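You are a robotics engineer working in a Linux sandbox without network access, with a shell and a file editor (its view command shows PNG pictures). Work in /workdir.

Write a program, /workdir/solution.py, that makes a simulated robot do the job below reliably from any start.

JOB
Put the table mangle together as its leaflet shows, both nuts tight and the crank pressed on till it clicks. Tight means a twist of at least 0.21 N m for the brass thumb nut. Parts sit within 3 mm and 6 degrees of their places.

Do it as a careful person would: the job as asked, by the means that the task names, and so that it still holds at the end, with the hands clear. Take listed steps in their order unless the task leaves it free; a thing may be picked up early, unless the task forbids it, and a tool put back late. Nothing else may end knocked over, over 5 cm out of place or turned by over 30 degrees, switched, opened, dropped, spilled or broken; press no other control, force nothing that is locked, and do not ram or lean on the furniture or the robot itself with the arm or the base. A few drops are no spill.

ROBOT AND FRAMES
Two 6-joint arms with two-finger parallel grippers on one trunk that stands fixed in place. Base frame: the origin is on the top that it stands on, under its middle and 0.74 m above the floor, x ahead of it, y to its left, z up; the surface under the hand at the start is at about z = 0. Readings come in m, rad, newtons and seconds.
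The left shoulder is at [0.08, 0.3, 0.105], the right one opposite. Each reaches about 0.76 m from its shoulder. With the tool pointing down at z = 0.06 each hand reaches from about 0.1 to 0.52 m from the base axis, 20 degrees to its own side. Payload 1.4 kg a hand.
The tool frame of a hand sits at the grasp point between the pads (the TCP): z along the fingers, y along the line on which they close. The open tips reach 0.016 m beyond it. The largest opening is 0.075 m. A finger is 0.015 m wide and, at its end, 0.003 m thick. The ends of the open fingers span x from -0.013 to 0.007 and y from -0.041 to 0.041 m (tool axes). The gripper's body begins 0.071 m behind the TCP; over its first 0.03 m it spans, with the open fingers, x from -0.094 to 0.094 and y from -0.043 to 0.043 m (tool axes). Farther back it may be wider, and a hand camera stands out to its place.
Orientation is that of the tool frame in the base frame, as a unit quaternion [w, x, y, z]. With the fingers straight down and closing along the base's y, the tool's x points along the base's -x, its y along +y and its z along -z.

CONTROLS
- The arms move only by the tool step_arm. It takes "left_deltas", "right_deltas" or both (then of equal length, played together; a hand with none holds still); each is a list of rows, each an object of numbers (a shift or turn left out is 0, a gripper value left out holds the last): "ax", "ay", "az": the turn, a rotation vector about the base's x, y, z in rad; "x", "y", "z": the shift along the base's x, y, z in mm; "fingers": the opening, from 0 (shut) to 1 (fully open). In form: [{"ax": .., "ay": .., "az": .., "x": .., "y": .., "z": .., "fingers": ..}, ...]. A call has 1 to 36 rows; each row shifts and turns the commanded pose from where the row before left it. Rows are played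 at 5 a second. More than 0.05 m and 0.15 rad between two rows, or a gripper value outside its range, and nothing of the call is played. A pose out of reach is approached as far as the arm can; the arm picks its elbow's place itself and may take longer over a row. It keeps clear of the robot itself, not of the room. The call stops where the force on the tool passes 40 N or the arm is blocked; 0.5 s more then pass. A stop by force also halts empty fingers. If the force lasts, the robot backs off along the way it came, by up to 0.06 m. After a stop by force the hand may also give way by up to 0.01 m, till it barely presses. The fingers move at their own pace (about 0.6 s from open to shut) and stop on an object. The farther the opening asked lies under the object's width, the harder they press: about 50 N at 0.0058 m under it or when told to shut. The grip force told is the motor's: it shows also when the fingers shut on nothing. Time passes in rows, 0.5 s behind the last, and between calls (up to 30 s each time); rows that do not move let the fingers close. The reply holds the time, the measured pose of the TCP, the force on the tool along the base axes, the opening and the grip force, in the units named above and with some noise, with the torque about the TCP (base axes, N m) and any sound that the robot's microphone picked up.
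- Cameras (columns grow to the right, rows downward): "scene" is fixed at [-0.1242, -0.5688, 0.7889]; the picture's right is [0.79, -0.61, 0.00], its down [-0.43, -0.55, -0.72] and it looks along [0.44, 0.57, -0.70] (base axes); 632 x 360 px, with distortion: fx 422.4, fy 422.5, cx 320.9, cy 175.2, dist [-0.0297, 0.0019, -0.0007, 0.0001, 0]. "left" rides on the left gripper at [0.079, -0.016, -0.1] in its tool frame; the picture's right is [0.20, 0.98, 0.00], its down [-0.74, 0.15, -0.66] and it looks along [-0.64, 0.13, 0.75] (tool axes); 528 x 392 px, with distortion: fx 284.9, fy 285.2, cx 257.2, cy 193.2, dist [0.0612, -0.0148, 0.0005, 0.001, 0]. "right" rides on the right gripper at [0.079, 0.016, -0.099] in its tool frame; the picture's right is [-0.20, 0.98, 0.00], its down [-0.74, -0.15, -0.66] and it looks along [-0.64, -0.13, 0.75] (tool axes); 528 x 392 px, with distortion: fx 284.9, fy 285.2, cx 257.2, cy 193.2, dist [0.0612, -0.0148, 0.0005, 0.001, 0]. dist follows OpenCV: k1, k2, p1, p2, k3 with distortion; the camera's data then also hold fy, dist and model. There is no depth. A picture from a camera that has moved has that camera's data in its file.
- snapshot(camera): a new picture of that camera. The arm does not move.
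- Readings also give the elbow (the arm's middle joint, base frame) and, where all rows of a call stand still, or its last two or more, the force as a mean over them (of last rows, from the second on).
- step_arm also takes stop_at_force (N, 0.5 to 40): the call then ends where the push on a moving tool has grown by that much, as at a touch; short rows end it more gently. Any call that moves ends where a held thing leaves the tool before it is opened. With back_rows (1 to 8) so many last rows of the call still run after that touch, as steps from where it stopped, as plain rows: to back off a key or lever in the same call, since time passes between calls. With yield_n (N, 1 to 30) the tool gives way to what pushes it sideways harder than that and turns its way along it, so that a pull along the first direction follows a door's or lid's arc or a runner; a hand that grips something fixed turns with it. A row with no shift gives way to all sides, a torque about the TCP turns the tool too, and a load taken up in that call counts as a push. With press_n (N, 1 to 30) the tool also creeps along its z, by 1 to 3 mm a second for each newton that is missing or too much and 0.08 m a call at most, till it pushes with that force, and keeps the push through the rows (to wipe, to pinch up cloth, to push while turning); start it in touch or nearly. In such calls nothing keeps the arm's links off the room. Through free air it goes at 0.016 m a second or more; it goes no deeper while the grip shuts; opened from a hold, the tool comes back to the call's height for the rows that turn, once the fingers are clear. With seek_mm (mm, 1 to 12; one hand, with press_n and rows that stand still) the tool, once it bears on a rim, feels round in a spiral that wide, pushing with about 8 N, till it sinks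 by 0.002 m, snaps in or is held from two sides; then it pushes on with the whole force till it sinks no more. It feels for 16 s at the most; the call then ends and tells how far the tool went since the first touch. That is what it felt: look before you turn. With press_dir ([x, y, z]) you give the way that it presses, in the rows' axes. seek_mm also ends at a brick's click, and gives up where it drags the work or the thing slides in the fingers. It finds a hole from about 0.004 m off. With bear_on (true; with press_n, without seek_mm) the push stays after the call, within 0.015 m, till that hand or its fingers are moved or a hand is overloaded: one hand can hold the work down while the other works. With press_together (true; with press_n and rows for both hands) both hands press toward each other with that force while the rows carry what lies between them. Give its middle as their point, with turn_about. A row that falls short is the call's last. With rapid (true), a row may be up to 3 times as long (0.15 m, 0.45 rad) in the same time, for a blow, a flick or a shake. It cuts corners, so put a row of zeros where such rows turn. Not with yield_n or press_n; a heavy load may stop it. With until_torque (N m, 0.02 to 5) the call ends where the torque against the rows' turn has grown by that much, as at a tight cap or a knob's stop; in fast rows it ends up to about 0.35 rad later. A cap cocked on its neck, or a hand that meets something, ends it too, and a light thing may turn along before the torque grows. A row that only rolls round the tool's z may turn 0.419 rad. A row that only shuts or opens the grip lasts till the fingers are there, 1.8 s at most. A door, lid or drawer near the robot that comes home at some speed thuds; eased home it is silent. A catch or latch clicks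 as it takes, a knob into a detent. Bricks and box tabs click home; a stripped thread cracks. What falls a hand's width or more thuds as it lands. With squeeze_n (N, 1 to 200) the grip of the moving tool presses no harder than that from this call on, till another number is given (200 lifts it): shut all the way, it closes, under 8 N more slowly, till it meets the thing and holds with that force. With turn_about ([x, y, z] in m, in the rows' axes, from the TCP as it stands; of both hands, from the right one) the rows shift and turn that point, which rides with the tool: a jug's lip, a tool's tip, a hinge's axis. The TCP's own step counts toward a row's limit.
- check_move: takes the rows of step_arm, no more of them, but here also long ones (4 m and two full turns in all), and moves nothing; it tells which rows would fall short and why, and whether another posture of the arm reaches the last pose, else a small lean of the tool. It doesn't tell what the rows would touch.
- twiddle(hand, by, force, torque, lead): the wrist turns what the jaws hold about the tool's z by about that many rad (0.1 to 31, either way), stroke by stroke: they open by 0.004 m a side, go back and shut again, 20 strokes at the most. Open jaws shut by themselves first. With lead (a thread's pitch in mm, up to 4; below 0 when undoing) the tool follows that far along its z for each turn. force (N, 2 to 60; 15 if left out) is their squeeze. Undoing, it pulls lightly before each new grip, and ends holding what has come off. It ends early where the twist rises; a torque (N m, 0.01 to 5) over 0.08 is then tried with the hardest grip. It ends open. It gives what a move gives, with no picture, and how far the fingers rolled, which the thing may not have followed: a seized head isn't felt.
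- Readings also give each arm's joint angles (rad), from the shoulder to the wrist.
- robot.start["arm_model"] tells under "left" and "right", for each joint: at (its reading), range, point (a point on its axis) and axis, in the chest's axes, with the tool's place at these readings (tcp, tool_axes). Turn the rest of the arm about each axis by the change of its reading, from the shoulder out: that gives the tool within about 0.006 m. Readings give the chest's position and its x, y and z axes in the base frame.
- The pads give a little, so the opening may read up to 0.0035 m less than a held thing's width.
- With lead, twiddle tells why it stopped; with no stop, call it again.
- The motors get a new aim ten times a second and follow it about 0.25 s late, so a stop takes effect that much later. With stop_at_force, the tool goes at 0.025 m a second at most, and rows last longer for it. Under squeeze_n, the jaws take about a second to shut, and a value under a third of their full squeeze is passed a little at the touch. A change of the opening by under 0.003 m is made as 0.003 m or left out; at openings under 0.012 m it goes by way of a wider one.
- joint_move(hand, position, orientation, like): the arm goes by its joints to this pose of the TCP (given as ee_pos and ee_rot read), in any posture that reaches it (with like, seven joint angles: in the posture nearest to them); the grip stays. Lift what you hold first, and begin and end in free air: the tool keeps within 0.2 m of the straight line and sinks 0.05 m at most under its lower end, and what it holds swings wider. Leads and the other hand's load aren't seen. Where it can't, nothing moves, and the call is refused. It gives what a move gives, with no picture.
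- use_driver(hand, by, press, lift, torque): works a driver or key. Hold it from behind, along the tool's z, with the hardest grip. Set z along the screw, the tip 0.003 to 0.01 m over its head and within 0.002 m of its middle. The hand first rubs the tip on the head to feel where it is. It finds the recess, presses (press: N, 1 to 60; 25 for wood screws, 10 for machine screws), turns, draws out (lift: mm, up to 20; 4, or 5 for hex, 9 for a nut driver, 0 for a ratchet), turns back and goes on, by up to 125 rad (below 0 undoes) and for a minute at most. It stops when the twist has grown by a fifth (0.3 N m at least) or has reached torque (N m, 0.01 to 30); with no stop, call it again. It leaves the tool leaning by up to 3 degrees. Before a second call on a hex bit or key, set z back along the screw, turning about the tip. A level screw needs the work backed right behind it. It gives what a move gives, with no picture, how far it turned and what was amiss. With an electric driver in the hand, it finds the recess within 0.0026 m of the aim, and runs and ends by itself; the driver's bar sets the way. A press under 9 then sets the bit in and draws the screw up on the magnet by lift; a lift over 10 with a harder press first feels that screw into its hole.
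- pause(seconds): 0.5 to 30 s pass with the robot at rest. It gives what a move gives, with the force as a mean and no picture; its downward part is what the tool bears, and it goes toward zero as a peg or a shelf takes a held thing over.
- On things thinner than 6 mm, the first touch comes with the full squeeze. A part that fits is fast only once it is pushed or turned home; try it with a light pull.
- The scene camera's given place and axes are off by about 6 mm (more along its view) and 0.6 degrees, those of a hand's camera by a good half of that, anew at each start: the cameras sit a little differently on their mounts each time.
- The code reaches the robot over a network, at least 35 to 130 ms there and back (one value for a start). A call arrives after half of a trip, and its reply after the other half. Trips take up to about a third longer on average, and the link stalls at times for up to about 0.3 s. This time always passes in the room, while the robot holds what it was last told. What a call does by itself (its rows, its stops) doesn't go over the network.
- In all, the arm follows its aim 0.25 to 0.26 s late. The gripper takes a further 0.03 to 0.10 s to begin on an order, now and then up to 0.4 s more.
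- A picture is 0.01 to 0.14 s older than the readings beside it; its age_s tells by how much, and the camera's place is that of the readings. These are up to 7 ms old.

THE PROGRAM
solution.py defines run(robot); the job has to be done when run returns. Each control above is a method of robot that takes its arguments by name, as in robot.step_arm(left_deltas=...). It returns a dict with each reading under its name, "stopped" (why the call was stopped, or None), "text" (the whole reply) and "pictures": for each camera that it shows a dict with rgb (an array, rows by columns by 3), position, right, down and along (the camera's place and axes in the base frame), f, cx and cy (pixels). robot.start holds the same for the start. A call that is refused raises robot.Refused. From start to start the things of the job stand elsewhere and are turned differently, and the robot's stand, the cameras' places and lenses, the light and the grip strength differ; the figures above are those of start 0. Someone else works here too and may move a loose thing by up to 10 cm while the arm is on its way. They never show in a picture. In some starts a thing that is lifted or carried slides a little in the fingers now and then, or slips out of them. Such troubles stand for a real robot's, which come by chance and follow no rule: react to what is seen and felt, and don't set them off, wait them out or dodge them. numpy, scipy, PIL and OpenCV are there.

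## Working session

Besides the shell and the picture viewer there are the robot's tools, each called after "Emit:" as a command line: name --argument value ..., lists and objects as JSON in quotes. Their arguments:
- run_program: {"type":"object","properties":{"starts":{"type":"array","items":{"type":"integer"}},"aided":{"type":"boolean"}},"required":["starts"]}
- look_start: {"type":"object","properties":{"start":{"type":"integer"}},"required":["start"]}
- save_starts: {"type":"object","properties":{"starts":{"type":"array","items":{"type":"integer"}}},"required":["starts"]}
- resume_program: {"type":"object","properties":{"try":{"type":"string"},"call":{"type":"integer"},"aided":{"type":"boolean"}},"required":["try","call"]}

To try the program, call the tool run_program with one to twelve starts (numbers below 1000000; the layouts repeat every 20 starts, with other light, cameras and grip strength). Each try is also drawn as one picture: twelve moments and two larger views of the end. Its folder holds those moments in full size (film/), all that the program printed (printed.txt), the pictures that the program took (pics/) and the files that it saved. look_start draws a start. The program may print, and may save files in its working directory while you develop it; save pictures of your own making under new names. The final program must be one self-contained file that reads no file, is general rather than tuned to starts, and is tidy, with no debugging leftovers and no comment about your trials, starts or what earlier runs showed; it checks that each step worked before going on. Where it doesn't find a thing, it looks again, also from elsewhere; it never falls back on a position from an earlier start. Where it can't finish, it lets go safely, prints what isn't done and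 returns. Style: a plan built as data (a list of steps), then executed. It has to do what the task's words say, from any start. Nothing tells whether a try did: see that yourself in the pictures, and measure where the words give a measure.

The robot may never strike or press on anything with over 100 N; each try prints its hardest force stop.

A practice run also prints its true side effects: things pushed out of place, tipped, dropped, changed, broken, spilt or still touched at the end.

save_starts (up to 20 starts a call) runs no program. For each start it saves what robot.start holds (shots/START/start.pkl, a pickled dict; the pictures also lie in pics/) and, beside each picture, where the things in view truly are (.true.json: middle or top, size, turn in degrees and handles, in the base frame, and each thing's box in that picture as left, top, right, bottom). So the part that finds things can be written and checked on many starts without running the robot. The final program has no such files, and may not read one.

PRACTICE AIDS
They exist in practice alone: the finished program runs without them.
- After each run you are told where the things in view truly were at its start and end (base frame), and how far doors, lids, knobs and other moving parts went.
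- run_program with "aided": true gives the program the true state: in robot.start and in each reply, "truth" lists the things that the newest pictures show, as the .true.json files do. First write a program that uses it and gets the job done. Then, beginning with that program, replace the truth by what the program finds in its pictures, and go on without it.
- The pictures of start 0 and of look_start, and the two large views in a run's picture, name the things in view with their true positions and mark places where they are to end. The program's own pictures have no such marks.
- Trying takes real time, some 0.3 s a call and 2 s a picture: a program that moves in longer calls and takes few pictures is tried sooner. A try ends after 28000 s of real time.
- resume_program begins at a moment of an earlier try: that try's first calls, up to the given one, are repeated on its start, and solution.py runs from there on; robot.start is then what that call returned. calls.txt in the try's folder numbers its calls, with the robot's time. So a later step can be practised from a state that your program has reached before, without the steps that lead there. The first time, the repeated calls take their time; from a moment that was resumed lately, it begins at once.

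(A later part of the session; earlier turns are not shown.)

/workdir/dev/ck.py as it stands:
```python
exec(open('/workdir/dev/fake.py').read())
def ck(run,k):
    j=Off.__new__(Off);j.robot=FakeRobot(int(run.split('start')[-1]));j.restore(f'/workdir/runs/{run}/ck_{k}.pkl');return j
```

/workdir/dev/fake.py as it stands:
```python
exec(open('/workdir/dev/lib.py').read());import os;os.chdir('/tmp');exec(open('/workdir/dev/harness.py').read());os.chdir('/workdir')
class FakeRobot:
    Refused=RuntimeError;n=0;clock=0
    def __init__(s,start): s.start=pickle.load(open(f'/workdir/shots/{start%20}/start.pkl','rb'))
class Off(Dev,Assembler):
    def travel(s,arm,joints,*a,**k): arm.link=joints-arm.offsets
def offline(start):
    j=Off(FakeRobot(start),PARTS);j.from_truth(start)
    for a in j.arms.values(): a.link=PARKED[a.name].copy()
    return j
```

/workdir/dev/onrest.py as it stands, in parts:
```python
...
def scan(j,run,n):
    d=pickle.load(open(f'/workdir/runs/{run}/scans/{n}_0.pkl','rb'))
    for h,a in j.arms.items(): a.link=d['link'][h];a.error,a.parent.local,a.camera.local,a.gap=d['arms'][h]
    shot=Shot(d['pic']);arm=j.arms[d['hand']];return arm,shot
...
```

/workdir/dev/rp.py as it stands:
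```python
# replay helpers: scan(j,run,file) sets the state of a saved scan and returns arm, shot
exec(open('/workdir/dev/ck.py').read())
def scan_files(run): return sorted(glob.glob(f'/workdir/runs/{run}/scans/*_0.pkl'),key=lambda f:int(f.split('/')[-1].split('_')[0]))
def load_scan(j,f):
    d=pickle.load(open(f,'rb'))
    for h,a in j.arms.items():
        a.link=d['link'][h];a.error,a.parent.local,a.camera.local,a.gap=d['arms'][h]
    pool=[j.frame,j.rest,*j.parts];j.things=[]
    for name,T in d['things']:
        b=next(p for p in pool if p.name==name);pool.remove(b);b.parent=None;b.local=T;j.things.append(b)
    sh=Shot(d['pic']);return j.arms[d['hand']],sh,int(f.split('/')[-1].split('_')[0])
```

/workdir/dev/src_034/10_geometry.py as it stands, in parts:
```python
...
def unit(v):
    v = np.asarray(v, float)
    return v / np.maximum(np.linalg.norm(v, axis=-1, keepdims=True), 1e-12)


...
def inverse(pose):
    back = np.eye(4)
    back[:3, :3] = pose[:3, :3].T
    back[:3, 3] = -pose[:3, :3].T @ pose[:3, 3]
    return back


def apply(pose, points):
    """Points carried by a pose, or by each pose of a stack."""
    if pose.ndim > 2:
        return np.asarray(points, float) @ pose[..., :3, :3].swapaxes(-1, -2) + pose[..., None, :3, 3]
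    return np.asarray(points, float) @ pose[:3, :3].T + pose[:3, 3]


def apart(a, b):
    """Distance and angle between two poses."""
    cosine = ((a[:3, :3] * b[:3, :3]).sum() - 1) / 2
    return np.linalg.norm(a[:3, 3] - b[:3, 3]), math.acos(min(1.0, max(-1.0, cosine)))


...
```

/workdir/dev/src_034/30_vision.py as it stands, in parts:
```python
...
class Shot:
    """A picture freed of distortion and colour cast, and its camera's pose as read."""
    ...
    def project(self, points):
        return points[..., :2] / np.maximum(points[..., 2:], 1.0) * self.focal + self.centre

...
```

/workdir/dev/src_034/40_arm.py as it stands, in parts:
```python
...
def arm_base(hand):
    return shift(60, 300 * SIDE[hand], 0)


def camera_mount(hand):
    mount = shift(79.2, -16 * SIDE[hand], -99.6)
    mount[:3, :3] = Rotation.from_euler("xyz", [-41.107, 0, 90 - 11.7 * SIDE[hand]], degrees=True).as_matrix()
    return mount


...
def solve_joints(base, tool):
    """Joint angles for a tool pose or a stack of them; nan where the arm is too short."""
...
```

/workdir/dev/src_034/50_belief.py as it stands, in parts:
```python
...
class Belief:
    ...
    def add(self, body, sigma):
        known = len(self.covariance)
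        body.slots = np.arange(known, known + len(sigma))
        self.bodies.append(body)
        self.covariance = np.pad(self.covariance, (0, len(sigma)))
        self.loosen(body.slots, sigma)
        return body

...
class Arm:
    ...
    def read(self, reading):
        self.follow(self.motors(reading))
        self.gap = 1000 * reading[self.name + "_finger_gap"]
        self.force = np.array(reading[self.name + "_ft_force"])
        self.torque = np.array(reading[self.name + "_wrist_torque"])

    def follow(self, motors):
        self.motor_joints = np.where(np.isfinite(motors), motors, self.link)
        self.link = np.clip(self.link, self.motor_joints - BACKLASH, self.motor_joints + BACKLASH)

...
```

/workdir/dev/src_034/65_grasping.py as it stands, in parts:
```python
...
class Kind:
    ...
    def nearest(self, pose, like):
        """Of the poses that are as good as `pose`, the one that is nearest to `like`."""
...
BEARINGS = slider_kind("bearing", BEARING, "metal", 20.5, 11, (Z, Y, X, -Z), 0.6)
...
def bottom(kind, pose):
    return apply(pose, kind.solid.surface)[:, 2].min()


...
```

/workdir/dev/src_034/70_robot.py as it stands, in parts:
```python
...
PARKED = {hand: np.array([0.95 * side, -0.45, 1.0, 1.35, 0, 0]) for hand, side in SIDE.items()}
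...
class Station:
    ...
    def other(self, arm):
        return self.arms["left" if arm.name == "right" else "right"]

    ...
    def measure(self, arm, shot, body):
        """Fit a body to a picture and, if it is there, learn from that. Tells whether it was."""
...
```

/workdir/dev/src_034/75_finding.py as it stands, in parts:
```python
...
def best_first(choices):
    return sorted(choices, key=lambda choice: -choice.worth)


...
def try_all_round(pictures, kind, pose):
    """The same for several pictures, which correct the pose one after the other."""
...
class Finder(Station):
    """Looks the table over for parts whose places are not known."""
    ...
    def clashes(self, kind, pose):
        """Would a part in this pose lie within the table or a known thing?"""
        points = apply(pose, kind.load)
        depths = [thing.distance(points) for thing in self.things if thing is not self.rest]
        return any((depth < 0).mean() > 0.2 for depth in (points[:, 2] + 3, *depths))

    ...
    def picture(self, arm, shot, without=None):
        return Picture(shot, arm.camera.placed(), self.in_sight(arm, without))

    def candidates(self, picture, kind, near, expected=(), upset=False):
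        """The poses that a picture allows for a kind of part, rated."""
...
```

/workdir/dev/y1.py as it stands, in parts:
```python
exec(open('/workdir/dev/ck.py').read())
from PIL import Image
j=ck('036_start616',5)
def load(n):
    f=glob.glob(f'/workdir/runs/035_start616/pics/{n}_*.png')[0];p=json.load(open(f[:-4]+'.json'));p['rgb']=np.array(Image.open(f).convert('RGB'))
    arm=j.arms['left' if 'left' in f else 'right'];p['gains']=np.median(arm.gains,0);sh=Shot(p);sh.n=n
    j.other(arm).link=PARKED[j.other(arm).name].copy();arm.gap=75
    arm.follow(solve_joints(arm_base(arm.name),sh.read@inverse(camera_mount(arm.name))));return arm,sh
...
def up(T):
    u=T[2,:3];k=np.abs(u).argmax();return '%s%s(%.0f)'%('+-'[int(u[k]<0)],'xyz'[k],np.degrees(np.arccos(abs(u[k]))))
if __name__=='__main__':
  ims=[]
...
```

```bash
cd /workdir && sed -i 's/sh=Shot(p);sh.n=n/sh=Shot(p);sh.n=n;sh.pic=p/' dev/y1.py && sed -i 's/^from PIL import Image/from PIL import Image\nOff.noted=lambda *a:None;Off.picture=Finder.picture/' dev/y1.py && python3 dev/y1.py; python3 - <<'E'
exec(open('/workdir/dev/ck.py').read())
j=ck('036_start616',5)
print([(p.name,p in j.things,p.seat is not None) for p in j.parts])
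E
grep -v "^      play" runs/036_start616/log.txt | sed -n '/^STEP 4/,/^STEP 5/p' | cut -c1-140 | head -40
```

```text
211 [('+y(1)', '1.20', [173, -183, 6]), ('+y(1)', '1.19', [173, -183, 6]), ('+y(0)', '1.14', [171, -183, 10]), ('+y(0)', '1.14', [171, -183, 10]), ('-z(15)', '1.04', [173, -182, 6]), ('-z(11)', '1.03', [172, -183, 9]), ('-z(10)', '1.03', [171, -183, 10])]
213 [('+y(1)', '1.13', [175, -181, 5]), ('+y(1)', '1.12', [175, -181, 5]), ('+x(35)', '1.10', [174, -185, 20]), ('+y(0)', '1.02', [172, -182, 10]), ('+y(0)', '1.02', [172, -182, 10]), ('-z(14)', '0.98', [173, -181, 8]), ('-z(9)', '0.94', [171, -182, 12])]
216 [('+y(1)', '1.21', [173, -180, 6]), ('+y(1)', '1.21', [173, -180, 6]), ('+x(26)', '1.01', [173, -179, 5]), ('+y(0)', '1.01', [172, -182, 10]), ('+y(0)', '1.01', [172, -182, 10]), ('-z(29)', '0.98', [168, -187, 16]), ('+x(20)', '0.98', [168, -184, 13])]
242 [('+z(1)', '1.21', [129, -151, 12]), ('+z(1)', '1.21', [129, -151, 13]), ('+z(0)', '1.21', [128, -151, 15]), ('+z(0)', '1.21', [128, -151, 15]), ('-z(1)', '1.07', [129, -151, 10]), ('-z(1)', '1.07', [129, -151, 10]), ('-z(0)', '1.01', [128, -152, 13])]
244 [('+z(1)', '1.21', [127, -153, 13]), ('+z(2)', '1.20', [127, -153, 13]), ('+z(0)', '1.19', [126, -154, 15]), ('+z(0)', '1.19', [126, -154, 15]), ('-z(2)', '1.04', [127, -153, 9]), ('-z(0)', '0.91', [126, -154, 13]), ('+x(16)', '0.90', [130, -151, 13])]
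247 [('+z(0)', '1.24', [127, -152, 15]), ('+z(1)', '1.23', [127, -151, 13]), ('+z(2)', '1.23', [127, -151, 13]), ('+z(0)', '1.23', [127, -152, 15]), ('+z(1)', '1.23', [127, -151, 13]), ('+x(23)', '0.91', [124, -152, 20]), ('-z(2)', '0.90', [127, -151, 11])]
252 [('+z(2)', '1.12', [124, -150, 12]), ('+z(1)', '1.11', [124, -149, 11]), ('+z(1)', '1.11', [123, -149, 11]), ('+z(0)', '1.06', [126, -150, 15]), ('+z(0)', '1.06', [126, -150, 15]), ('-z(1)', '0.89', [123, -149, 8]), ('-z(2)', '0.89', [124, -149, 10])]
254 [('-z(3)', '1.24', [126, -155, 10]), ('-z(3)', '1.23', [126, -155, 10]), ('+z(2)', '1.23', [126, -155, 13]), ('+x(6)', '1.22', [130, -153, 17]), ('+x(6)', '1.22', [130, -153, 18]), ('+x(6)', '1.22', [129, -153, 17]), ('+z(2)', '1.21', [127, -155, 14])]
256 [('+z(2)', '1.26', [124, -154, 13]), ('+z(2)', '1.25', [124, -154, 12]), ('+z(0)', '1.22', [126, -153, 15]), ('+z(0)', '1.21', [126, -153, 15]), ('+x(7)', '1.21', [128, -152, 18]), ('+x(7)', '1.21', [128, -152, 18]), ('+x(7)', '1.20', [128, -152, 18])]
[('bearing', False, False), ('bearing', True, True), ('wooden roller', True, False), ('rubber roller', True, False), ('pressure block', True, False), ('pressure block', True, False), ('spring', True, False), ('spring', True, False), ('top beam', True, False), ('nut', True, False), ('nut', True, False), ('feed board', True, False), ('feed board', True, False), ('crank', True, False)]
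STEP 4 fit the right bearing #66 t185
    #70 r frame sup 0.64 n 30 fit [ 0.1 -1.7 -1.7] [-0.2  0.1 -0.1] d 555
       match bearing 0 [ 236.9 -293.2    2. ] [ 0.   0.  26.5] full 0.74 contrast 0.57
       tried bearing [ 236.3 -294.6    2. ] [ 0.   0.  19.1] sup 0.71 bonus 0.34
       tried bearing [ 236.3 -294.6    2. ] [ 0.   0.  19.1] sup 0.71 bonus 0.34
       tried bearing [ 234.8 -298.9    2. ] [  0.    0.  125.1] sup 0.19 bonus 0.34
       tried bearing [ 236.  -294.8    2.3] [-0.   0.1 19.1] sup 0.72 bonus 0.43
       match nut 0 [ 319.1 -418.5    2. ] [  0.    0.  172.7] full 1.00 contrast 0.31
       match nut 0 [ 238.4 -289.5    2. ] [  0.    0.  -76.9] full 0.70 contrast 0.48
       tried nut [ 317.6 -417.     2. ] [  0.    0.  172.7] sup 0.24 bonus 0.21
       tried nut [ 238.5 -287.     2. ] [  0.   0. -77.] sup 0.11 bonus 0.30
   SIGHT #70 0.6s [('bearing', '1.15', (235, -294, 2))]
    #70 r bearing sup 0.79 n 169 fit [ 2.1  1.3 -2.7] [2.8 0.1 1.1] d 221
  PLAN 1.4 RR [(250, -170, 0)] w15 pick 8/0.34 seat 30/0.24
      fingers #71 r to 30: 30.6 {} 0.0 
    #73 r bearing sup 0.79 n 169 fit [-2.8 -2.6  0.3] [-1.3 -0.8 -2.1] d 187
    #75 r bearing sup 0.81 n 169 fit [ 0.5 -0.6 -2.5] [-1.6  0.3 -1.3] d 171
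    #77 r bearing sup 0.75 n 169 fit [ 1.  -0.6 -2.9] [-2.   0.4 -1. ] d 153
      fingers #80 r to 0: 14.7 {'squeeze_n': 25.0} 22.8 
    #82 r bearing sup 0.42 n 104 fit [ 1.9 -0.6  0.3] [ 2.1  4.9 -2.3] d 151
  PLAN 1.1 RR [(250, -170, 0)] w15 pick held seat 30/0.24
  PUT bearing [ 250. -170.    0.] [  -0.    -0.  -157.5] lean 0
   #83 t213 SAYS ['stopped in row 1 (right hand): the held thing left the tool; the commanded pose is now the measured one']
TROUBLE #83 fit the right bearing: stopped in row 1 (right hand): the held thing left the tool; the commanded pose is now the measured one 
 Traceback (most recent call last):
  File "solution.py", line 1646, in travel
    self.play(arm, joint_path(arm, arm.joints, route, 1.0 if load is None else 0.6))
    ~~~~~~~~~^^^^^^^^^^^^^^^^^^^^^^^^^^^^^^^^^^^^^^^^^^^^^^^^^^^^^^^^^^^^^^^^^^^^^^^
  File "solution.py", line 2959, in play
    super().play(arm,path,*a,**k);q=np.atleast_2d(path)[-1];T=link_poses(arm.parent.local,q)[-1]
    ~~~~~~~~~~~~^^^^^^^^^^^^^^^^^
  File "solution.py", line 1612, in play
    raise (Dropped if "left the tool" in reply["stopped"] else Trouble)(reply["stopped"])
<run_path>.Dropped: stopped in row 1 (right hand): the held thing left the tool; the commanded pose is now the measured one

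      fingers #84 r to 21: 20.9 {} 0.1 
      fingers #86 r to 75: 75.0 {} 0.0 
    #87 r frame sup 0.49 n 172 fit [-0.2  0.4  0. ] [ 0.  -0.   0.1] d 503
       match bearing 0 [ 251.4 -293.9    2. ] [  -0.    -0.  -159.1] full 0.78 contrast 0.60
       match bearing 0 [ 257.9 -363.5    2. ] [  0.    0.  -69.2] full 0.83 contrast 0.57
```

View /tmp/a.png

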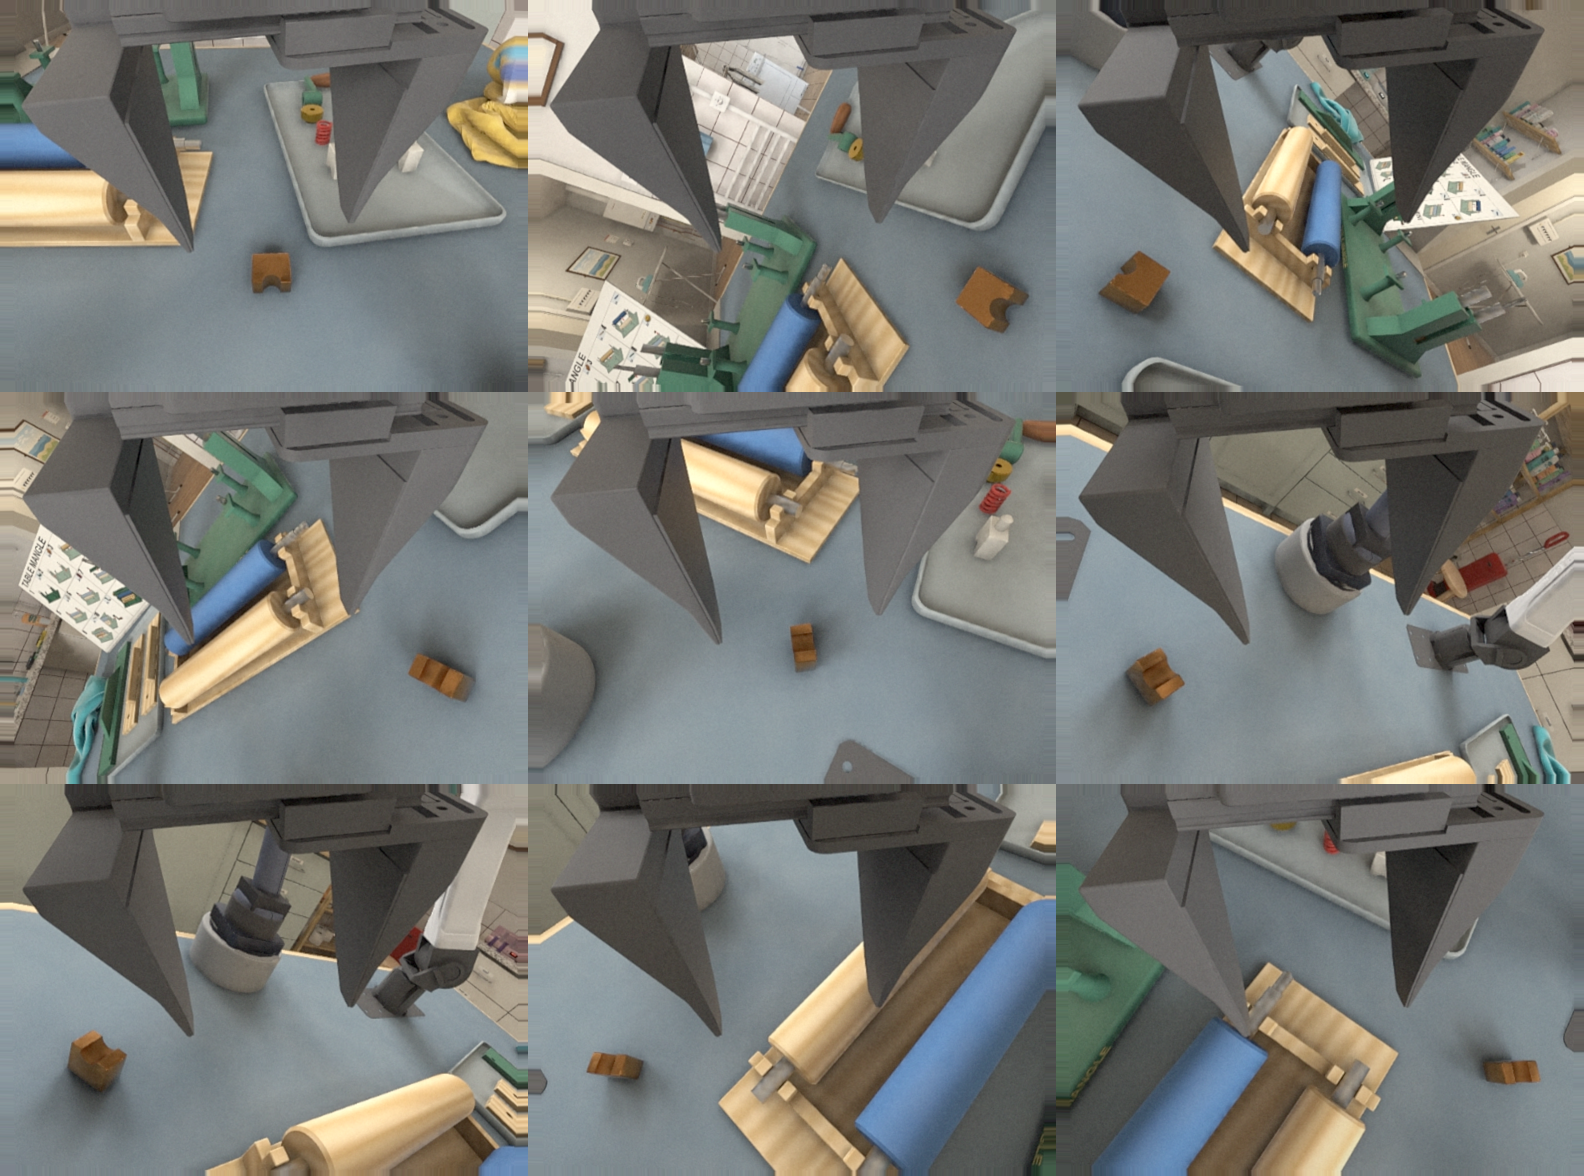

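```bash
cd /workdir && cat > dev/y2.py <<'E'
__name__='x';exec(open('/workdir/dev/y1.py').read())
for trio in ((211,213,216),(242,244,247),(252,254,256)):
    pics=[]
    for n in trio:
        arm,sh=load(n);j.measure(arm,sh,j.frame);pics.append(j.picture(arm,sh,part))
    tried=[]
    for p in pics:
        found=best_first(j.candidates(p,BEARINGS,within_reach,[],True))
        tried+=[(*try_all_round(pics,BEARINGS,s.pose),up(s.pose)) for s in found[:7]]
    tried.sort(key=lambda t:-t[0])
    print(trio);
    seen=set()
    for sup,T,u in tried:
        if (up(T)[:2]) in seen: continue
        seen.add(up(T)[:2]);print('   %.2f'%sup,up(T),'from',u,apply(T,BEARINGS.middle).round(1),'bottom %.1f'%bottom(BEARINGS,T),'clash',j.clashes(BEARINGS,T))
E
python3 dev/y2.py
```

```text
(211, 213, 216)
   0.78 +y(1) from +y(1) [ 172.6 -180.5    6.9] bottom -0.8 clash False
   0.55 +x(35) from +x(35) [ 171.5 -184.3   22.8] bottom 6.7 clash False
   0.52 -z(18) from -z(9) [ 174.5 -181.4    4.6] bottom -9.0 clash False
(242, 244, 247)
   0.78 +z(0) from +z(1) [ 126.4 -151.1   12.1] bottom -0.9 clash False
   0.61 -z(0) from -z(0) [ 126.3 -150.9    9.4] bottom -1.8 clash False
   0.43 +x(1) from +x(23) [ 127.8 -152.2   13. ] bottom -0.9 clash False
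(252, 254, 256)
   0.68 +x(7) from +x(6) [ 128.4 -151.8   18.6] bottom 3.3 clash False
   0.64 -z(3) from -z(3) [ 123.9 -154.3    9.8] bottom -2.0 clash False
   0.54 +z(2) from +z(1) [ 124.2 -154.2   12.1] bottom -1.1 clash False
```

```bash
cd /workdir && cat > dev/y3.py <<'E'
# benchmark of upset bearings: caches pictures and candidates
exec(open('/workdir/dev/rp.py').read())
import re,ast
Off.noted=lambda *a:None;Off.picture=Finder.picture;Off.tried=lambda *a:None;Off.matched=lambda *a:None
cases=[]
for f in sorted(glob.glob('/workdir/runs/0*/log.txt')):
    run=f.split('/')[-2]
    for l in open(f):
        m=re.match(r'\s*AGREED (\[[^\]]*\]) bearing [\d.]+s (.*)',l)
        if m: cases.append((run,ast.literal_eval(m.group(1)),m.group(2)))
def pictures(j,run,trio):
    pics=[]
    for n in trio:
        arm,sh,_=load_scan(j,f'/workdir/runs/{run}/scans/{n}_0.pkl');sh.n=n;pics.append(j.picture(arm,sh))
    return pics
if __name__=='__main__':
  os.makedirs('/tmp/bb',exist_ok=True);print(len(cases))
  for k,(run,trio,res) in list(enumerate(cases))[int(sys.argv[1])::2]:
    try:
        j=ck(run,4);pics=pictures(j,run,trio)
    except Exception as e: print(k,run,'skip',repr(e));continue
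    m=re.match(r"\['\[([^\]]*)\]",res)
    if not m: print(k,run,trio,'none');continue
    c=np.array(m.group(1).split(),float);near=lambda p:np.linalg.norm(p-c,axis=-1)<50
    found=[[(s.worth,s.pose) for s in best_first(j.candidates(p,BEARINGS,near,[],True))] for p in pics]
    pickle.dump((run,trio,c,found),open(f'/tmp/bb/{k}.pkl','wb'));print(k,run,trio,[len(f) for f in found],flush=True)
E
export OMP_NUM_THREADS=1 OPENBLAS_NUM_THREADS=1; (python3 dev/y3.py 0 > /tmp/y3_0.txt 2>&1 & python3 dev/y3.py 1 > /tmp/y3_1.txt 2>&1; wait); cat /tmp/y3_0.txt /tmp/y3_1.txt | sort -n | cut -c1-110
```

```text
0 025_start118 [140, 142, 145] [10, 11, 10]
1 026_start126 [109, 112, 114] [10, 11, 9]
2 026_start139 [71, 73, 75] none
3 026_start139 [79, 82, 84] [8, 9, 13]
4 026_start139 [127, 129, 131] none
5 026_start139 [135, 137, 139] [13, 9, 12]
6 026_start139 [141, 144, 146] [11, 12, 7]
7 027_start206 [153, 155, 157] [11, 10, 7]
8 027_start206 [200, 202, 204] [15, 17, 12]
9 027_start206 [206, 209, 211] [7, 17, 11]
10 027_start206 [213, 215, 217] [15, 9, 15]
11 027_start206 [219, 222, 224] [6, 14, 4]
12 027_start206 [226, 228, 230] none
13 027_start206 [236, 238, 242] none
14 027_start206 [264, 266, 268] [14, 16, 2]
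15 027_start206 [281, 283, 286] [14, 11, 2]
16 027_start206 [302, 304, 306] [5, 13, 13]
17 027_start206 [308, 310, 312] [6, 7, 14]
18 027_start209 [121, 124, 126] [6, 10, 6]
19 027_start209 [128, 130, 132] [9, 9, 6]
20 027_start209 [134, 136, 138] [6, 14, 6]
21 027_start209 [140, 142, 144] [13, 7, 13]
22 027_start209 [146, 148, 150] [8, 16, 12]
23 027_start209 [152, 154, 156] [6, 16, 8]
24 027_start209 [158, 161, 163] [5, 8, 6]
25 027_start209 [165, 167, 169] [15, 7, 7]
26 027_start209 [171, 173, 176] [7, 13, 8]
27 027_start214 [134, 137, 139] [14, 15, 14]
28 027_start214 [157, 160, 162] [13, 17, 13]
29 027_start214 [180, 183, 185] [12, 10, 14]
30 027_start214 [187, 189, 191] [12, 12, 0]
31 027_start214 [195, 197, 199] [12, 11, 17]
32 027_start215 [74, 76, 78] [16, 13, 13]
33 027_start215 [169, 171, 173] none
34 027_start215 [180, 182, 184] [13, 10, 13]
35 028_start300 [85, 87, 89] [15, 9, 17]
36 028_start300 [91, 93, 96] [14, 14, 13]
37 028_start300 [155, 157, 159] [11, 5, 10]
38 028_start300 [183, 185, 187] [10, 14, 16]
39 028_start306 [121, 123, 125] [12, 11, 10]
40 028_start306 [138, 140, 142] [13, 7, 9]
41 028_start306 [202, 204, 207] [10, 7, 9]
42 028_start306 [244, 246, 248] [10, 14, 12]
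43 028_start306 [291, 293, 295] none
44 028_start306 [302, 304, 306] [8, 11, 16]
45 028_start309 [143, 146, 148] [13, 14, 15]
46 028_start309 [168, 170, 173] [15, 13, 11]
47 028_start313 [126, 128, 130] [12, 16, 13]
48 028_start313 [149, 152, 154] [13, 6, 9]
49 028_start313 [177, 179, 181] [14, 8, 17]
50 028_start404 [152, 155, 157] none
51 028_start411 [146, 148, 150] [9, 7, 6]
52 028_start411 [194, 196, 198] [17, 11, 19]
53 028_start415 [92, 94, 97] none
54 028_start415 [101, 104, 106] [13, 11, 18]
55 028_start415 [188, 190, 192] [9, 10, 10]
56 028_start415 [196, 198, 200] [13, 15, 13]
57 028_start505 [142, 144, 146] none
58 028_start505 [150, 152, 154] [11, 11, 10]
59 028_start508 [101, 104, 106] [0, 16, 9]
60 028_start508 [108, 110, 112] [9, 14, 12]
61 036_start616 [127, 129, 132] [14, 11, 14]
62
62
```

```bash
cd /workdir && cat > dev/y4.py <<'E'
# per case: the all-round result for every candidate, cached
__name__='x';exec(open('/workdir/dev/y3.py').read())
from PIL import Image
def up(T):
    u=T[2,:3];k=np.abs(u).argmax();return '%s%s(%.0f)'%('+-'[int(u[k]<0)] if k==2 else '+','xyz'[k],np.degrees(np.arccos(min(1,abs(u[k])))))
def load616(j,n):
    f=glob.glob(f'/workdir/runs/035_start616/pics/{n}_*.png')[0];p=json.load(open(f[:-4]+'.json'));p['rgb']=np.array(Image.open(f).convert('RGB'))
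    arm=j.arms['left' if 'left' in f else 'right'];p['gains']=np.median(arm.gains,0);sh=Shot(p);sh.n=n
    j.other(arm).link=PARKED[j.other(arm).name].copy();arm.gap=75
    arm.follow(solve_joints(arm_base(arm.name),sh.read@inverse(camera_mount(arm.name))));j.measure(arm,sh,j.frame);return j.picture(arm,sh)
def case(k):
    if k>=100:
        j=ck('036_start616',5);trio=((211,213,216),(242,244,247),(252,254,256))[k-100];pics=[load616(j,n) for n in trio]
        if not os.path.exists(f'/tmp/bb/{k}.pkl'):
            c=np.array([(172,-181,0),(126,-151,0),(126,-151,0)][k-100],float);near=lambda p:np.linalg.norm(p-c,axis=-1)<50
            pickle.dump(('035',trio,c,[[(s.worth,s.pose) for s in best_first(j.candidates(p,BEARINGS,near,[],True))] for p in pics]),open(f'/tmp/bb/{k}.pkl','wb'))
        _,trio,c,found=pickle.load(open(f'/tmp/bb/{k}.pkl','rb'))
    else:
        run,trio,c,found=pickle.load(open(f'/tmp/bb/{k}.pkl','rb'));j=ck(run,4);pics=pictures(j,run,trio)
    return j,pics,c,found
KS=sorted(int(f.split('/')[-1][:-4]) for f in glob.glob('/tmp/bb/[0-9]*.pkl') if int(f.split('/')[-1][:-4])<100)+[100,101,102]
E
cat > dev/y5.py <<'E'
exec(open('/workdir/dev/y4.py').read())
for k in KS[int(sys.argv[1])::2]:
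    j,pics,c,found=case(k)
    tried=sorted([try_all_round(pics,BEARINGS,T) for f in found for w,T in f[:5]],key=lambda t:-t[0])
    best=tried[0][1];out=[];keep=[]
    for sup,T in tried:
        if all(apart(BEARINGS.nearest(T,U),U)[1]>0.7 for U in keep): keep.append(T);out.append('%.2f %s b%.0f%s'%(sup,up(T),bottom(BEARINGS,T),'!'*j.clashes(BEARINGS,T)))
    face=[abs(unit(p.camera[:3,3]-best[:3,3])@best[:3,1]) for p in pics]
    print(k,' | '.join(out[:3]),' face',np.round(face,1),flush=True)
    ims=[]
    for p in pics:
        u=p.shot.project(apply(inverse(p.camera)@best,BEARINGS.middle));im=cv2.getRectSubPix(np.clip(p.shot.rgb,0,255).astype(np.uint8),(90,90),tuple(map(float,u)))[::-1,::-1,::-1]
        ims.append((255*(im/255)**.75).astype(np.uint8))
    im=np.hstack(ims).copy();cv2.putText(im,'%d %s'%(k,up(best)),(2,12),0,.45,(0,255,255));cv2.imwrite(f'/tmp/bb/im{k}.png',im)
E
export OMP_NUM_THREADS=1 OPENBLAS_NUM_THREADS=1; (python3 dev/y5.py 0 > /tmp/y5_0.txt 2>&1 & python3 dev/y5.py 1 > /tmp/y5_1.txt 2>&1; wait); cat /tmp/y5_0.txt /tmp/y5_1.txt | sort -n | cut -c1-110; python3 - <<'E'
import glob,cv2,numpy as np
fs=sorted(glob.glob('/tmp/bb/im*.png'),key=lambda f:int(f.split('im')[-1][:-4]));ims=[cv2.copyMakeBorder(cv2.imread(f),0,4,0,8,0) for f in fs]
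while len(ims)%5: ims.append(0*ims[0])
cv2.imwrite('/tmp/a.png',np.vstack([np.hstack(ims[i:i+5]) for i in range(0,len(ims),5)]))
E
```

```text
0 0.61 +x(1) b-1 | 0.54 +x(1) b-1 | 0.47 -z(4) b6  face [0.5 0.1 0.2]
1 0.64 +z(1) b2 | 0.42 -z(1) b-6 | 0.38 +x(19) b-2  face [0.2 0.4 0.4]
3 0.74 +z(0) b-5! | 0.55 -z(1) b-7 | 0.37 +x(8) b-1  face [0.4 0.2 0.3]
5 0.63 +z(1) b-5! | 0.51 -z(2) b-4 | 0.50 +x(40) b-7  face [0.4 0.2 0.2]
6 0.58 +z(1) b-3 | 0.54 -z(2) b-3 | 0.50 +x(8) b-2  face [0.2 0.1 0.3]
7 0.79 +x(1) b-2 | 0.78 +x(0) b-2 | 0.67 -z(8) b0  face [0.  0.  0.5]
8 0.68 +y(2) b-4 | 0.33 +z(15) b2 | 0.31 +x(16) b-7  face [0.8 0.8 0.9]
9 0.73 +y(2) b-3 | 0.43 +x(8) b-1 | 0.39 +x(8) b-1  face [0.8 0.8 0.8]
10 0.57 +y(0) b-3 | 0.50 -z(4) b-5  face [0.8 0.8 0.8]
11 0.68 +y(1) b-3 | 0.33 +x(18) b-8 | 0.26 -z(24) b-3  face [0.8 0.8 0.8]
14 0.84 +y(0) b-5! | 0.47 +x(13) b-12!  face [0.8 0.8 0.8]
15 0.81 +y(1) b-4! | 0.48 -z(32) b-1 | 0.43 +x(23) b3  face [0.8 0.8 0.9]
16 0.74 +y(1) b-2 | 0.38 +x(17) b-7 | 0.33 -z(22) b-3  face [0.9 0.9 0.9]
17 0.55 +y(1) b-3 | 0.32 +x(13) b-0 | 0.31 +y(29) b-1  face [0.8 0.9 0.8]
18 0.62 +y(1) b2 | 0.31 +x(18) b-2 | 0.31 +x(21) b-9  face [0.9 0.8 0.8]
19 0.57 +y(2) b-2 | 0.43 +x(14) b1  face [0.9 0.9 0.9]
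20 0.53 +y(1) b-1 | 0.41 +x(17) b-5 | 0.31 +x(19) b-4  face [0.8 0.8 1. ]
21 0.81 +y(1) b0 | 0.43 -z(2) b2  face [0.8 0.8 0.8]
22 0.79 +y(1) b-3 | 0.29 +x(31) b-3  face [0.9 0.8 0.8]
23 0.70 +y(1) b-1 | 0.43 -z(3) b0  face [0.8 0.8 0.9]
24 0.51 +y(2) b-3 | 0.35 +x(32) b-11 | 0.34 +y(8) b3  face [0.8 0.8 0.8]
25 0.78 +y(1) b-3  face [0.8 0.8 0.8]
26 0.73 +y(1) b-1 | 0.38 +x(24) b7 | 0.35 +x(23) b-4  face [0.8 0.9 0.8]
27 0.82 +z(1) b0 | 0.55 -z(1) b-2 | 0.55 +x(4) b-1  face [0.  0.1 0.5]
28 0.68 +z(1) b-2 | 0.61 -z(1) b-3 | 0.49 +x(6) b-2  face [0.1 0.2 0.5]
29 0.69 +z(1) b-1 | 0.52 -z(5) b-0 | 0.48 +x(6) b-1  face [0.2 0.3 0.5]
30 0.48 +z(1) b-3 | 0.33 +x(8) b6  face [0.5 0.3 0.5]
31 0.51 +z(1) b-3 | 0.47 +x(41) b-1 | 0.42 -z(1) b-4  face [0.3 0.3 0. ]
32 0.63 -z(1) b-2 | 0.57 +z(1) b1 | 0.55 +x(4) b-2  face [0.  0.3 0.5]
34 0.81 +z(0) b-1 | 0.52 -z(0) b-3 | 0.50 +y(24) b1  face [0.5 0.3 0.5]
35 0.83 +z(1) b1 | 0.62 -z(1) b-0 | 0.46 +x(10) b-4  face [0.4 0.1 0. ]
36 0.76 +z(1) b4 | 0.66 -z(1) b2 | 0.44 +x(2) b4  face [0.  0.2 0.4]
37 0.72 +z(0) b-2 | 0.58 -z(0) b-3 | 0.36 +x(4) b-3  face [0.1 0.5 0.4]
38 0.78 +z(1) b-2 | 0.69 -z(2) b-3 | 0.62 +x(7) b3  face [0.4 0.2 0.1]
39 0.64 +z(2) b-6! | 0.59 -z(2) b-7 | 0.24 +x(23) b-3  face [0.1 0.1 0.2]
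40 0.66 +y(1) b1  face [0.8 0.8 0.8]
41 0.54 +z(5) b-3 | 0.47 -z(5) b-3 | 0.37 +x(26) b-4  face [0.2 0.1 0.3]
42 0.69 +z(2) b-2 | 0.50 -z(3) b-2 | 0.34 +y(24) b-1  face [0.3 0.1 0.5]
44 0.71 +z(2) b-3 | 0.52 -z(3) b-3 | 0.37 +x(5) b4  face [0.3 0.1 0.3]
45 0.81 +z(0) b3 | 0.61 -z(1) b2 | 0.55 +y(25) b6  face [0.5 0.6 0.1]
46 0.77 +z(0) b1 | 0.61 -z(0) b0  face [0.2 0.3 0.3]
47 0.75 +z(1) b1  face [0.4 0.2 0.5]
48 0.60 +y(0) b2 | 0.45 -z(7) b-3 | 0.33 +y(23) b-7  face [0.8 0.8 0.8]
49 0.74 +z(2) b-2 | 0.67 -z(2) b-3 | 0.43 +x(6) b-4  face [0.  0.2 0.1]
51 0.72 +y(1) b-1 | 0.45 +x(18) b-1 | 0.43 +x(17) b-15!  face [0.8 0.8 0.8]
52 0.67 +z(3) b0 | 0.55 +x(7) b6 | 0.50 -z(2) b-1  face [0.  0.2 0. ]
54 0.88 +z(1) b-6! | 0.83 -z(1) b-7 | 0.79 +x(4) b-5  face [0.1 0.  0. ]
55 0.51 +z(0) b-4! | 0.48 +x(34) b-3 | 0.41 -z(0) b-5  face [0.2 0.2 0.4]
56 0.85 +z(2) b-1 | 0.73 -z(2) b-2 | 0.49 +x(5) b-3  face [0.5 0.  0. ]
58 0.77 +z(3) b-2 | 0.49 -z(2) b-3 | 0.42 +y(31) b2  face [0.3 0.3 0.5]
59 0.54 +z(2) b5 | 0.36 +x(10) b6 | 0.28 +y(9) b7  face [0.2 0.1 0.6]
60 0.73 +z(1) b-1 | 0.54 -z(1) b-3 | 0.42 +x(7) b-2  face [0.4 0.5 0.3]
61 0.76 +z(1) b2 | 0.55 +y(32) b3 | 0.52 -z(1) b1  face [0.5 0.5 0.5]
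100 0.78 +y(1) b-1 | 0.55 +x(35) b7 | 0.51 -z(26) b-9  face [0.8 0.8 0.8]
101 0.78 +z(0) b-2 | 0.62 -z(0) b-3  face [0.  0.1 0.3]
102 0.68 +x(7) b3 | 0.53 +z(1) b-2 | 0.47 -z(3) b-3  face [0.4 0.  0. ]
```

View /tmp/a.png

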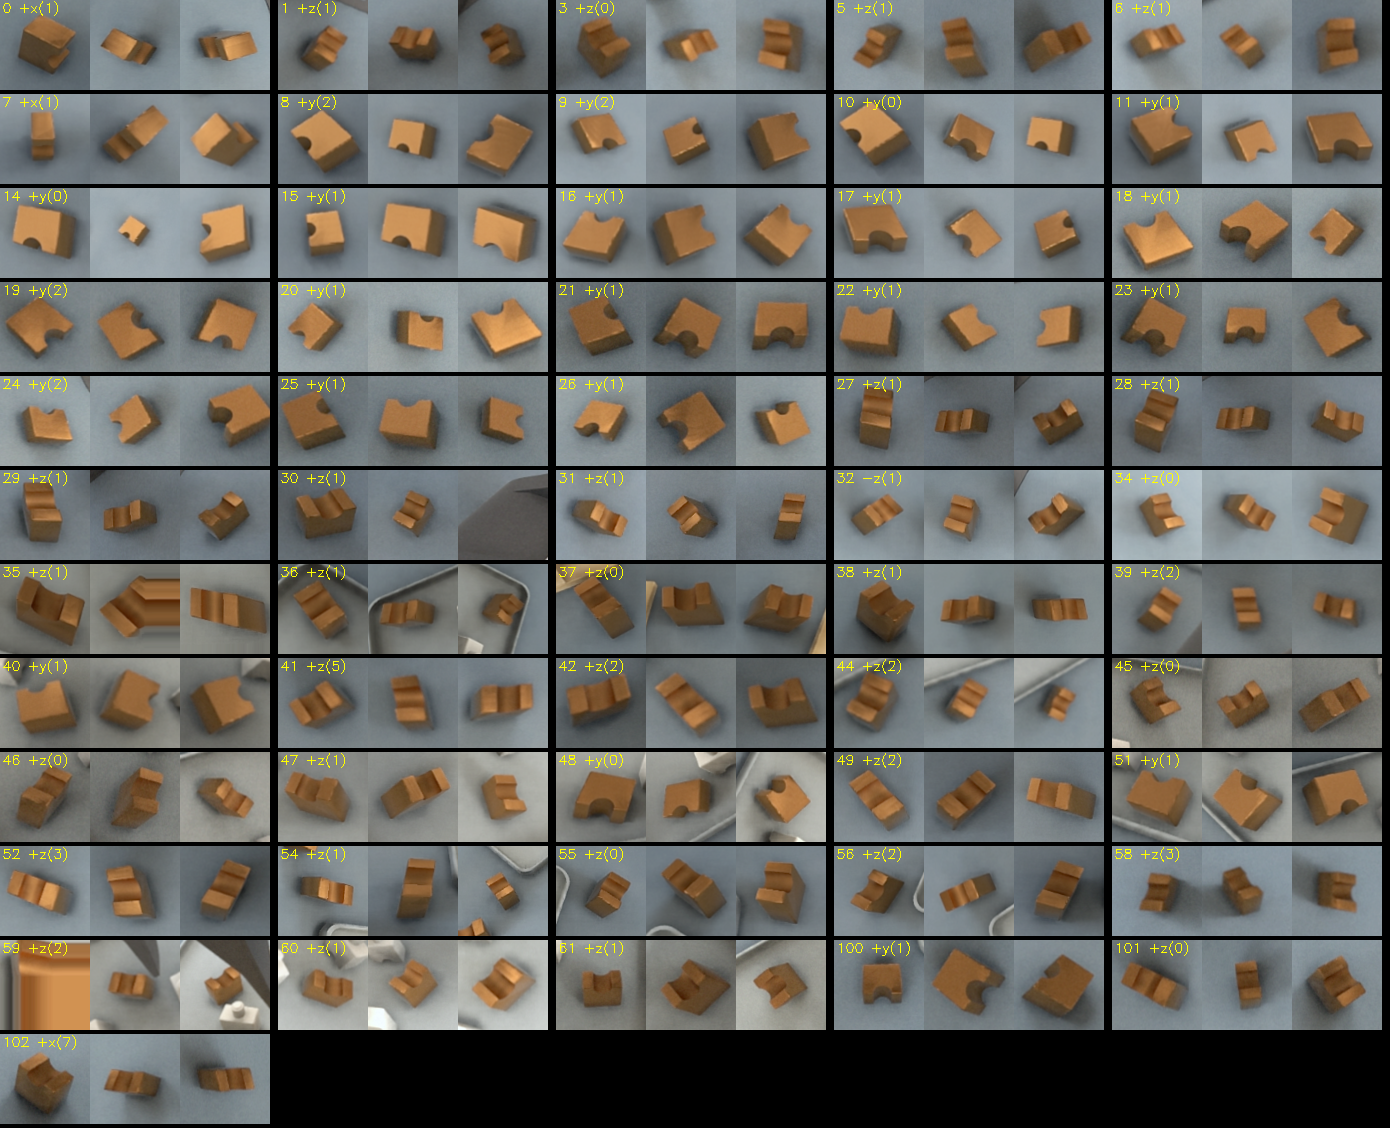

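```bash
cd /workdir && grep -n "overhead" src/*.py dev/harness.py; grep -n "def viewpoints" -A22 src/60_planning.py; grep -n "def sharpness" -A16 src/*.py; grep -n "def sigmas" -A6 src/*.py; grep -n "def assume" -A14 src/50_belief.py
```

```text
src/70_robot.py:204:    def view(self, arm, body, unlike=(), coming=(), overhead=False):
src/70_robot.py:216:                    + 2 * shown.mean(1) + 6 * overhead * (steepness + shown.mean(1)))
src/75_finding.py:398:            if self.view(arm, part, taken[arm.name], overhead=True):
138:def viewpoints(arm, target, distances):
139-    """Joint angles from which the camera sees a point just beyond the fingertips, or beside them."""
140-    rays = [(unit([0, -0.2, 1]), 15), (unit([-0.6, -0.3, 1]), 40), (unit([0.6, -0.3, 1]), 40)]
141-    dips = 12, 25, 40, 55, 70
142-    rolls = np.array([turn(Z, roll) @ turn(unit(np.cross(ray, Z)), math.acos(ray[2]))
143-                      for ray, step in rays for roll in np.arange(0, 360, step) * DEG]) @ inverse(arm.camera.local)
144-    eyes = np.array([shift(*target) @ turn(Z, bearing) @ turn(Y, (90 + dip) * DEG) @ shift(z=-distance)
145-                     for bearing, dip, distance in product(np.arange(0, 360, 15) * DEG, dips, distances)])
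146-    joints = arm.solve(eyes[:, None] @ rolls)
147-    return joints[(arm.room(joints) > 0.08) & (np.abs(joints[..., 0]) < 2.1)]
148-
149-
150-@lru_cache(maxsize=None)
151-def open_sight(hand):
152-    """On a grid of directions from the camera: which of them pass the open fingers and the palm."""
153-    flat = np.stack(np.meshgrid(np.arange(-45, 46), np.arange(-33, 34), indexing="ij"), -1).reshape(-1, 2) / 50
154-    back = inverse(camera_mount(hand))
155-    depth = cast_all([(fingers_solid(FULL_GAP), back), (OWN_PALM, back)], unit(np.c_[flat, np.ones(len(flat))]))[0]
156-    passing = np.isinf(depth).reshape(91, 67).astype(np.uint8)
157-    return cv2.erode(passing, np.ones((7, 7)), borderType=cv2.BORDER_CONSTANT, borderValue=0).astype(bool)
158-
159-
160-def unhidden(hand, seen):
src/60_planning.py:166:def sharpness(doubt, marks, eyes, shown):
src/60_planning.py-167-    """How well a body's marks would be known after seeing those that show from each eye, on a log scale."""
src/60_planning.py-168-    slopes = np.array([np.c_[np.eye(3), np.cross(np.eye(3), mark).T] for mark in marks])
src/60_planning.py-169-    squares = slopes.swapaxes(1, 2) @ slopes
src/60_planning.py-170-    rays = marks - eyes[:, None]
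src/60_planning.py-171-    weights = shown / (0.2 + (0.005 * np.linalg.norm(rays, axis=2)) ** 2) / 2
src/60_planning.py-172-    along = np.einsum("mna,nai->mni", unit(rays), slopes)
src/60_planning.py-173-    information = np.einsum("mn,nij->mij", weights, squares) - (along * weights[..., None]).swapaxes(1, 2) @ along
src/60_planning.py-174-    left = np.linalg.inv(np.eye(6) + doubt @ information) @ doubt
src/60_planning.py-175-    return -0.5 * np.log(np.einsum("mij,ji->m", left, squares.mean(0)))
src/50_belief.py:7:def sigmas(millimetres, degrees):
src/50_belief.py-8-    return np.r_[np.ones(3) * millimetres, np.ones(3) * degrees * DEG]
src/50_belief.py-9-
src/50_belief.py-10-
src/50_belief.py-11-class Body:
src/50_belief.py-12-    """Something with a pose on a parent: the table (None), an arm or another body."""
src/50_belief.py-13-
57:    def assume(self, body, parent, local):
58-        """Take a body to be exactly at a pose on a parent."""
59-        body.parent, body.local = parent, local
60-        self.loosen(body.slots, np.zeros(6), keep=0.0)
61-
62-    def widen(self, body, covariance):
63-        self.covariance[np.ix_(body.slots, body.slots)] += covariance
64-
65-    def slope(self, a, b):
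66-        """How the pose of b, seen from a, changes with each error."""
67-        size = len(self.covariance)
68-        slope, back = np.zeros((6, size)), inverse(relative(a, b))
69-        for body in set(lineage(a)) ^ set(lineage(b)):
70-            for slot in body.slots:
71-                step = back @ relative(a, b, 1e-6 * (np.arange(size) == slot))
```

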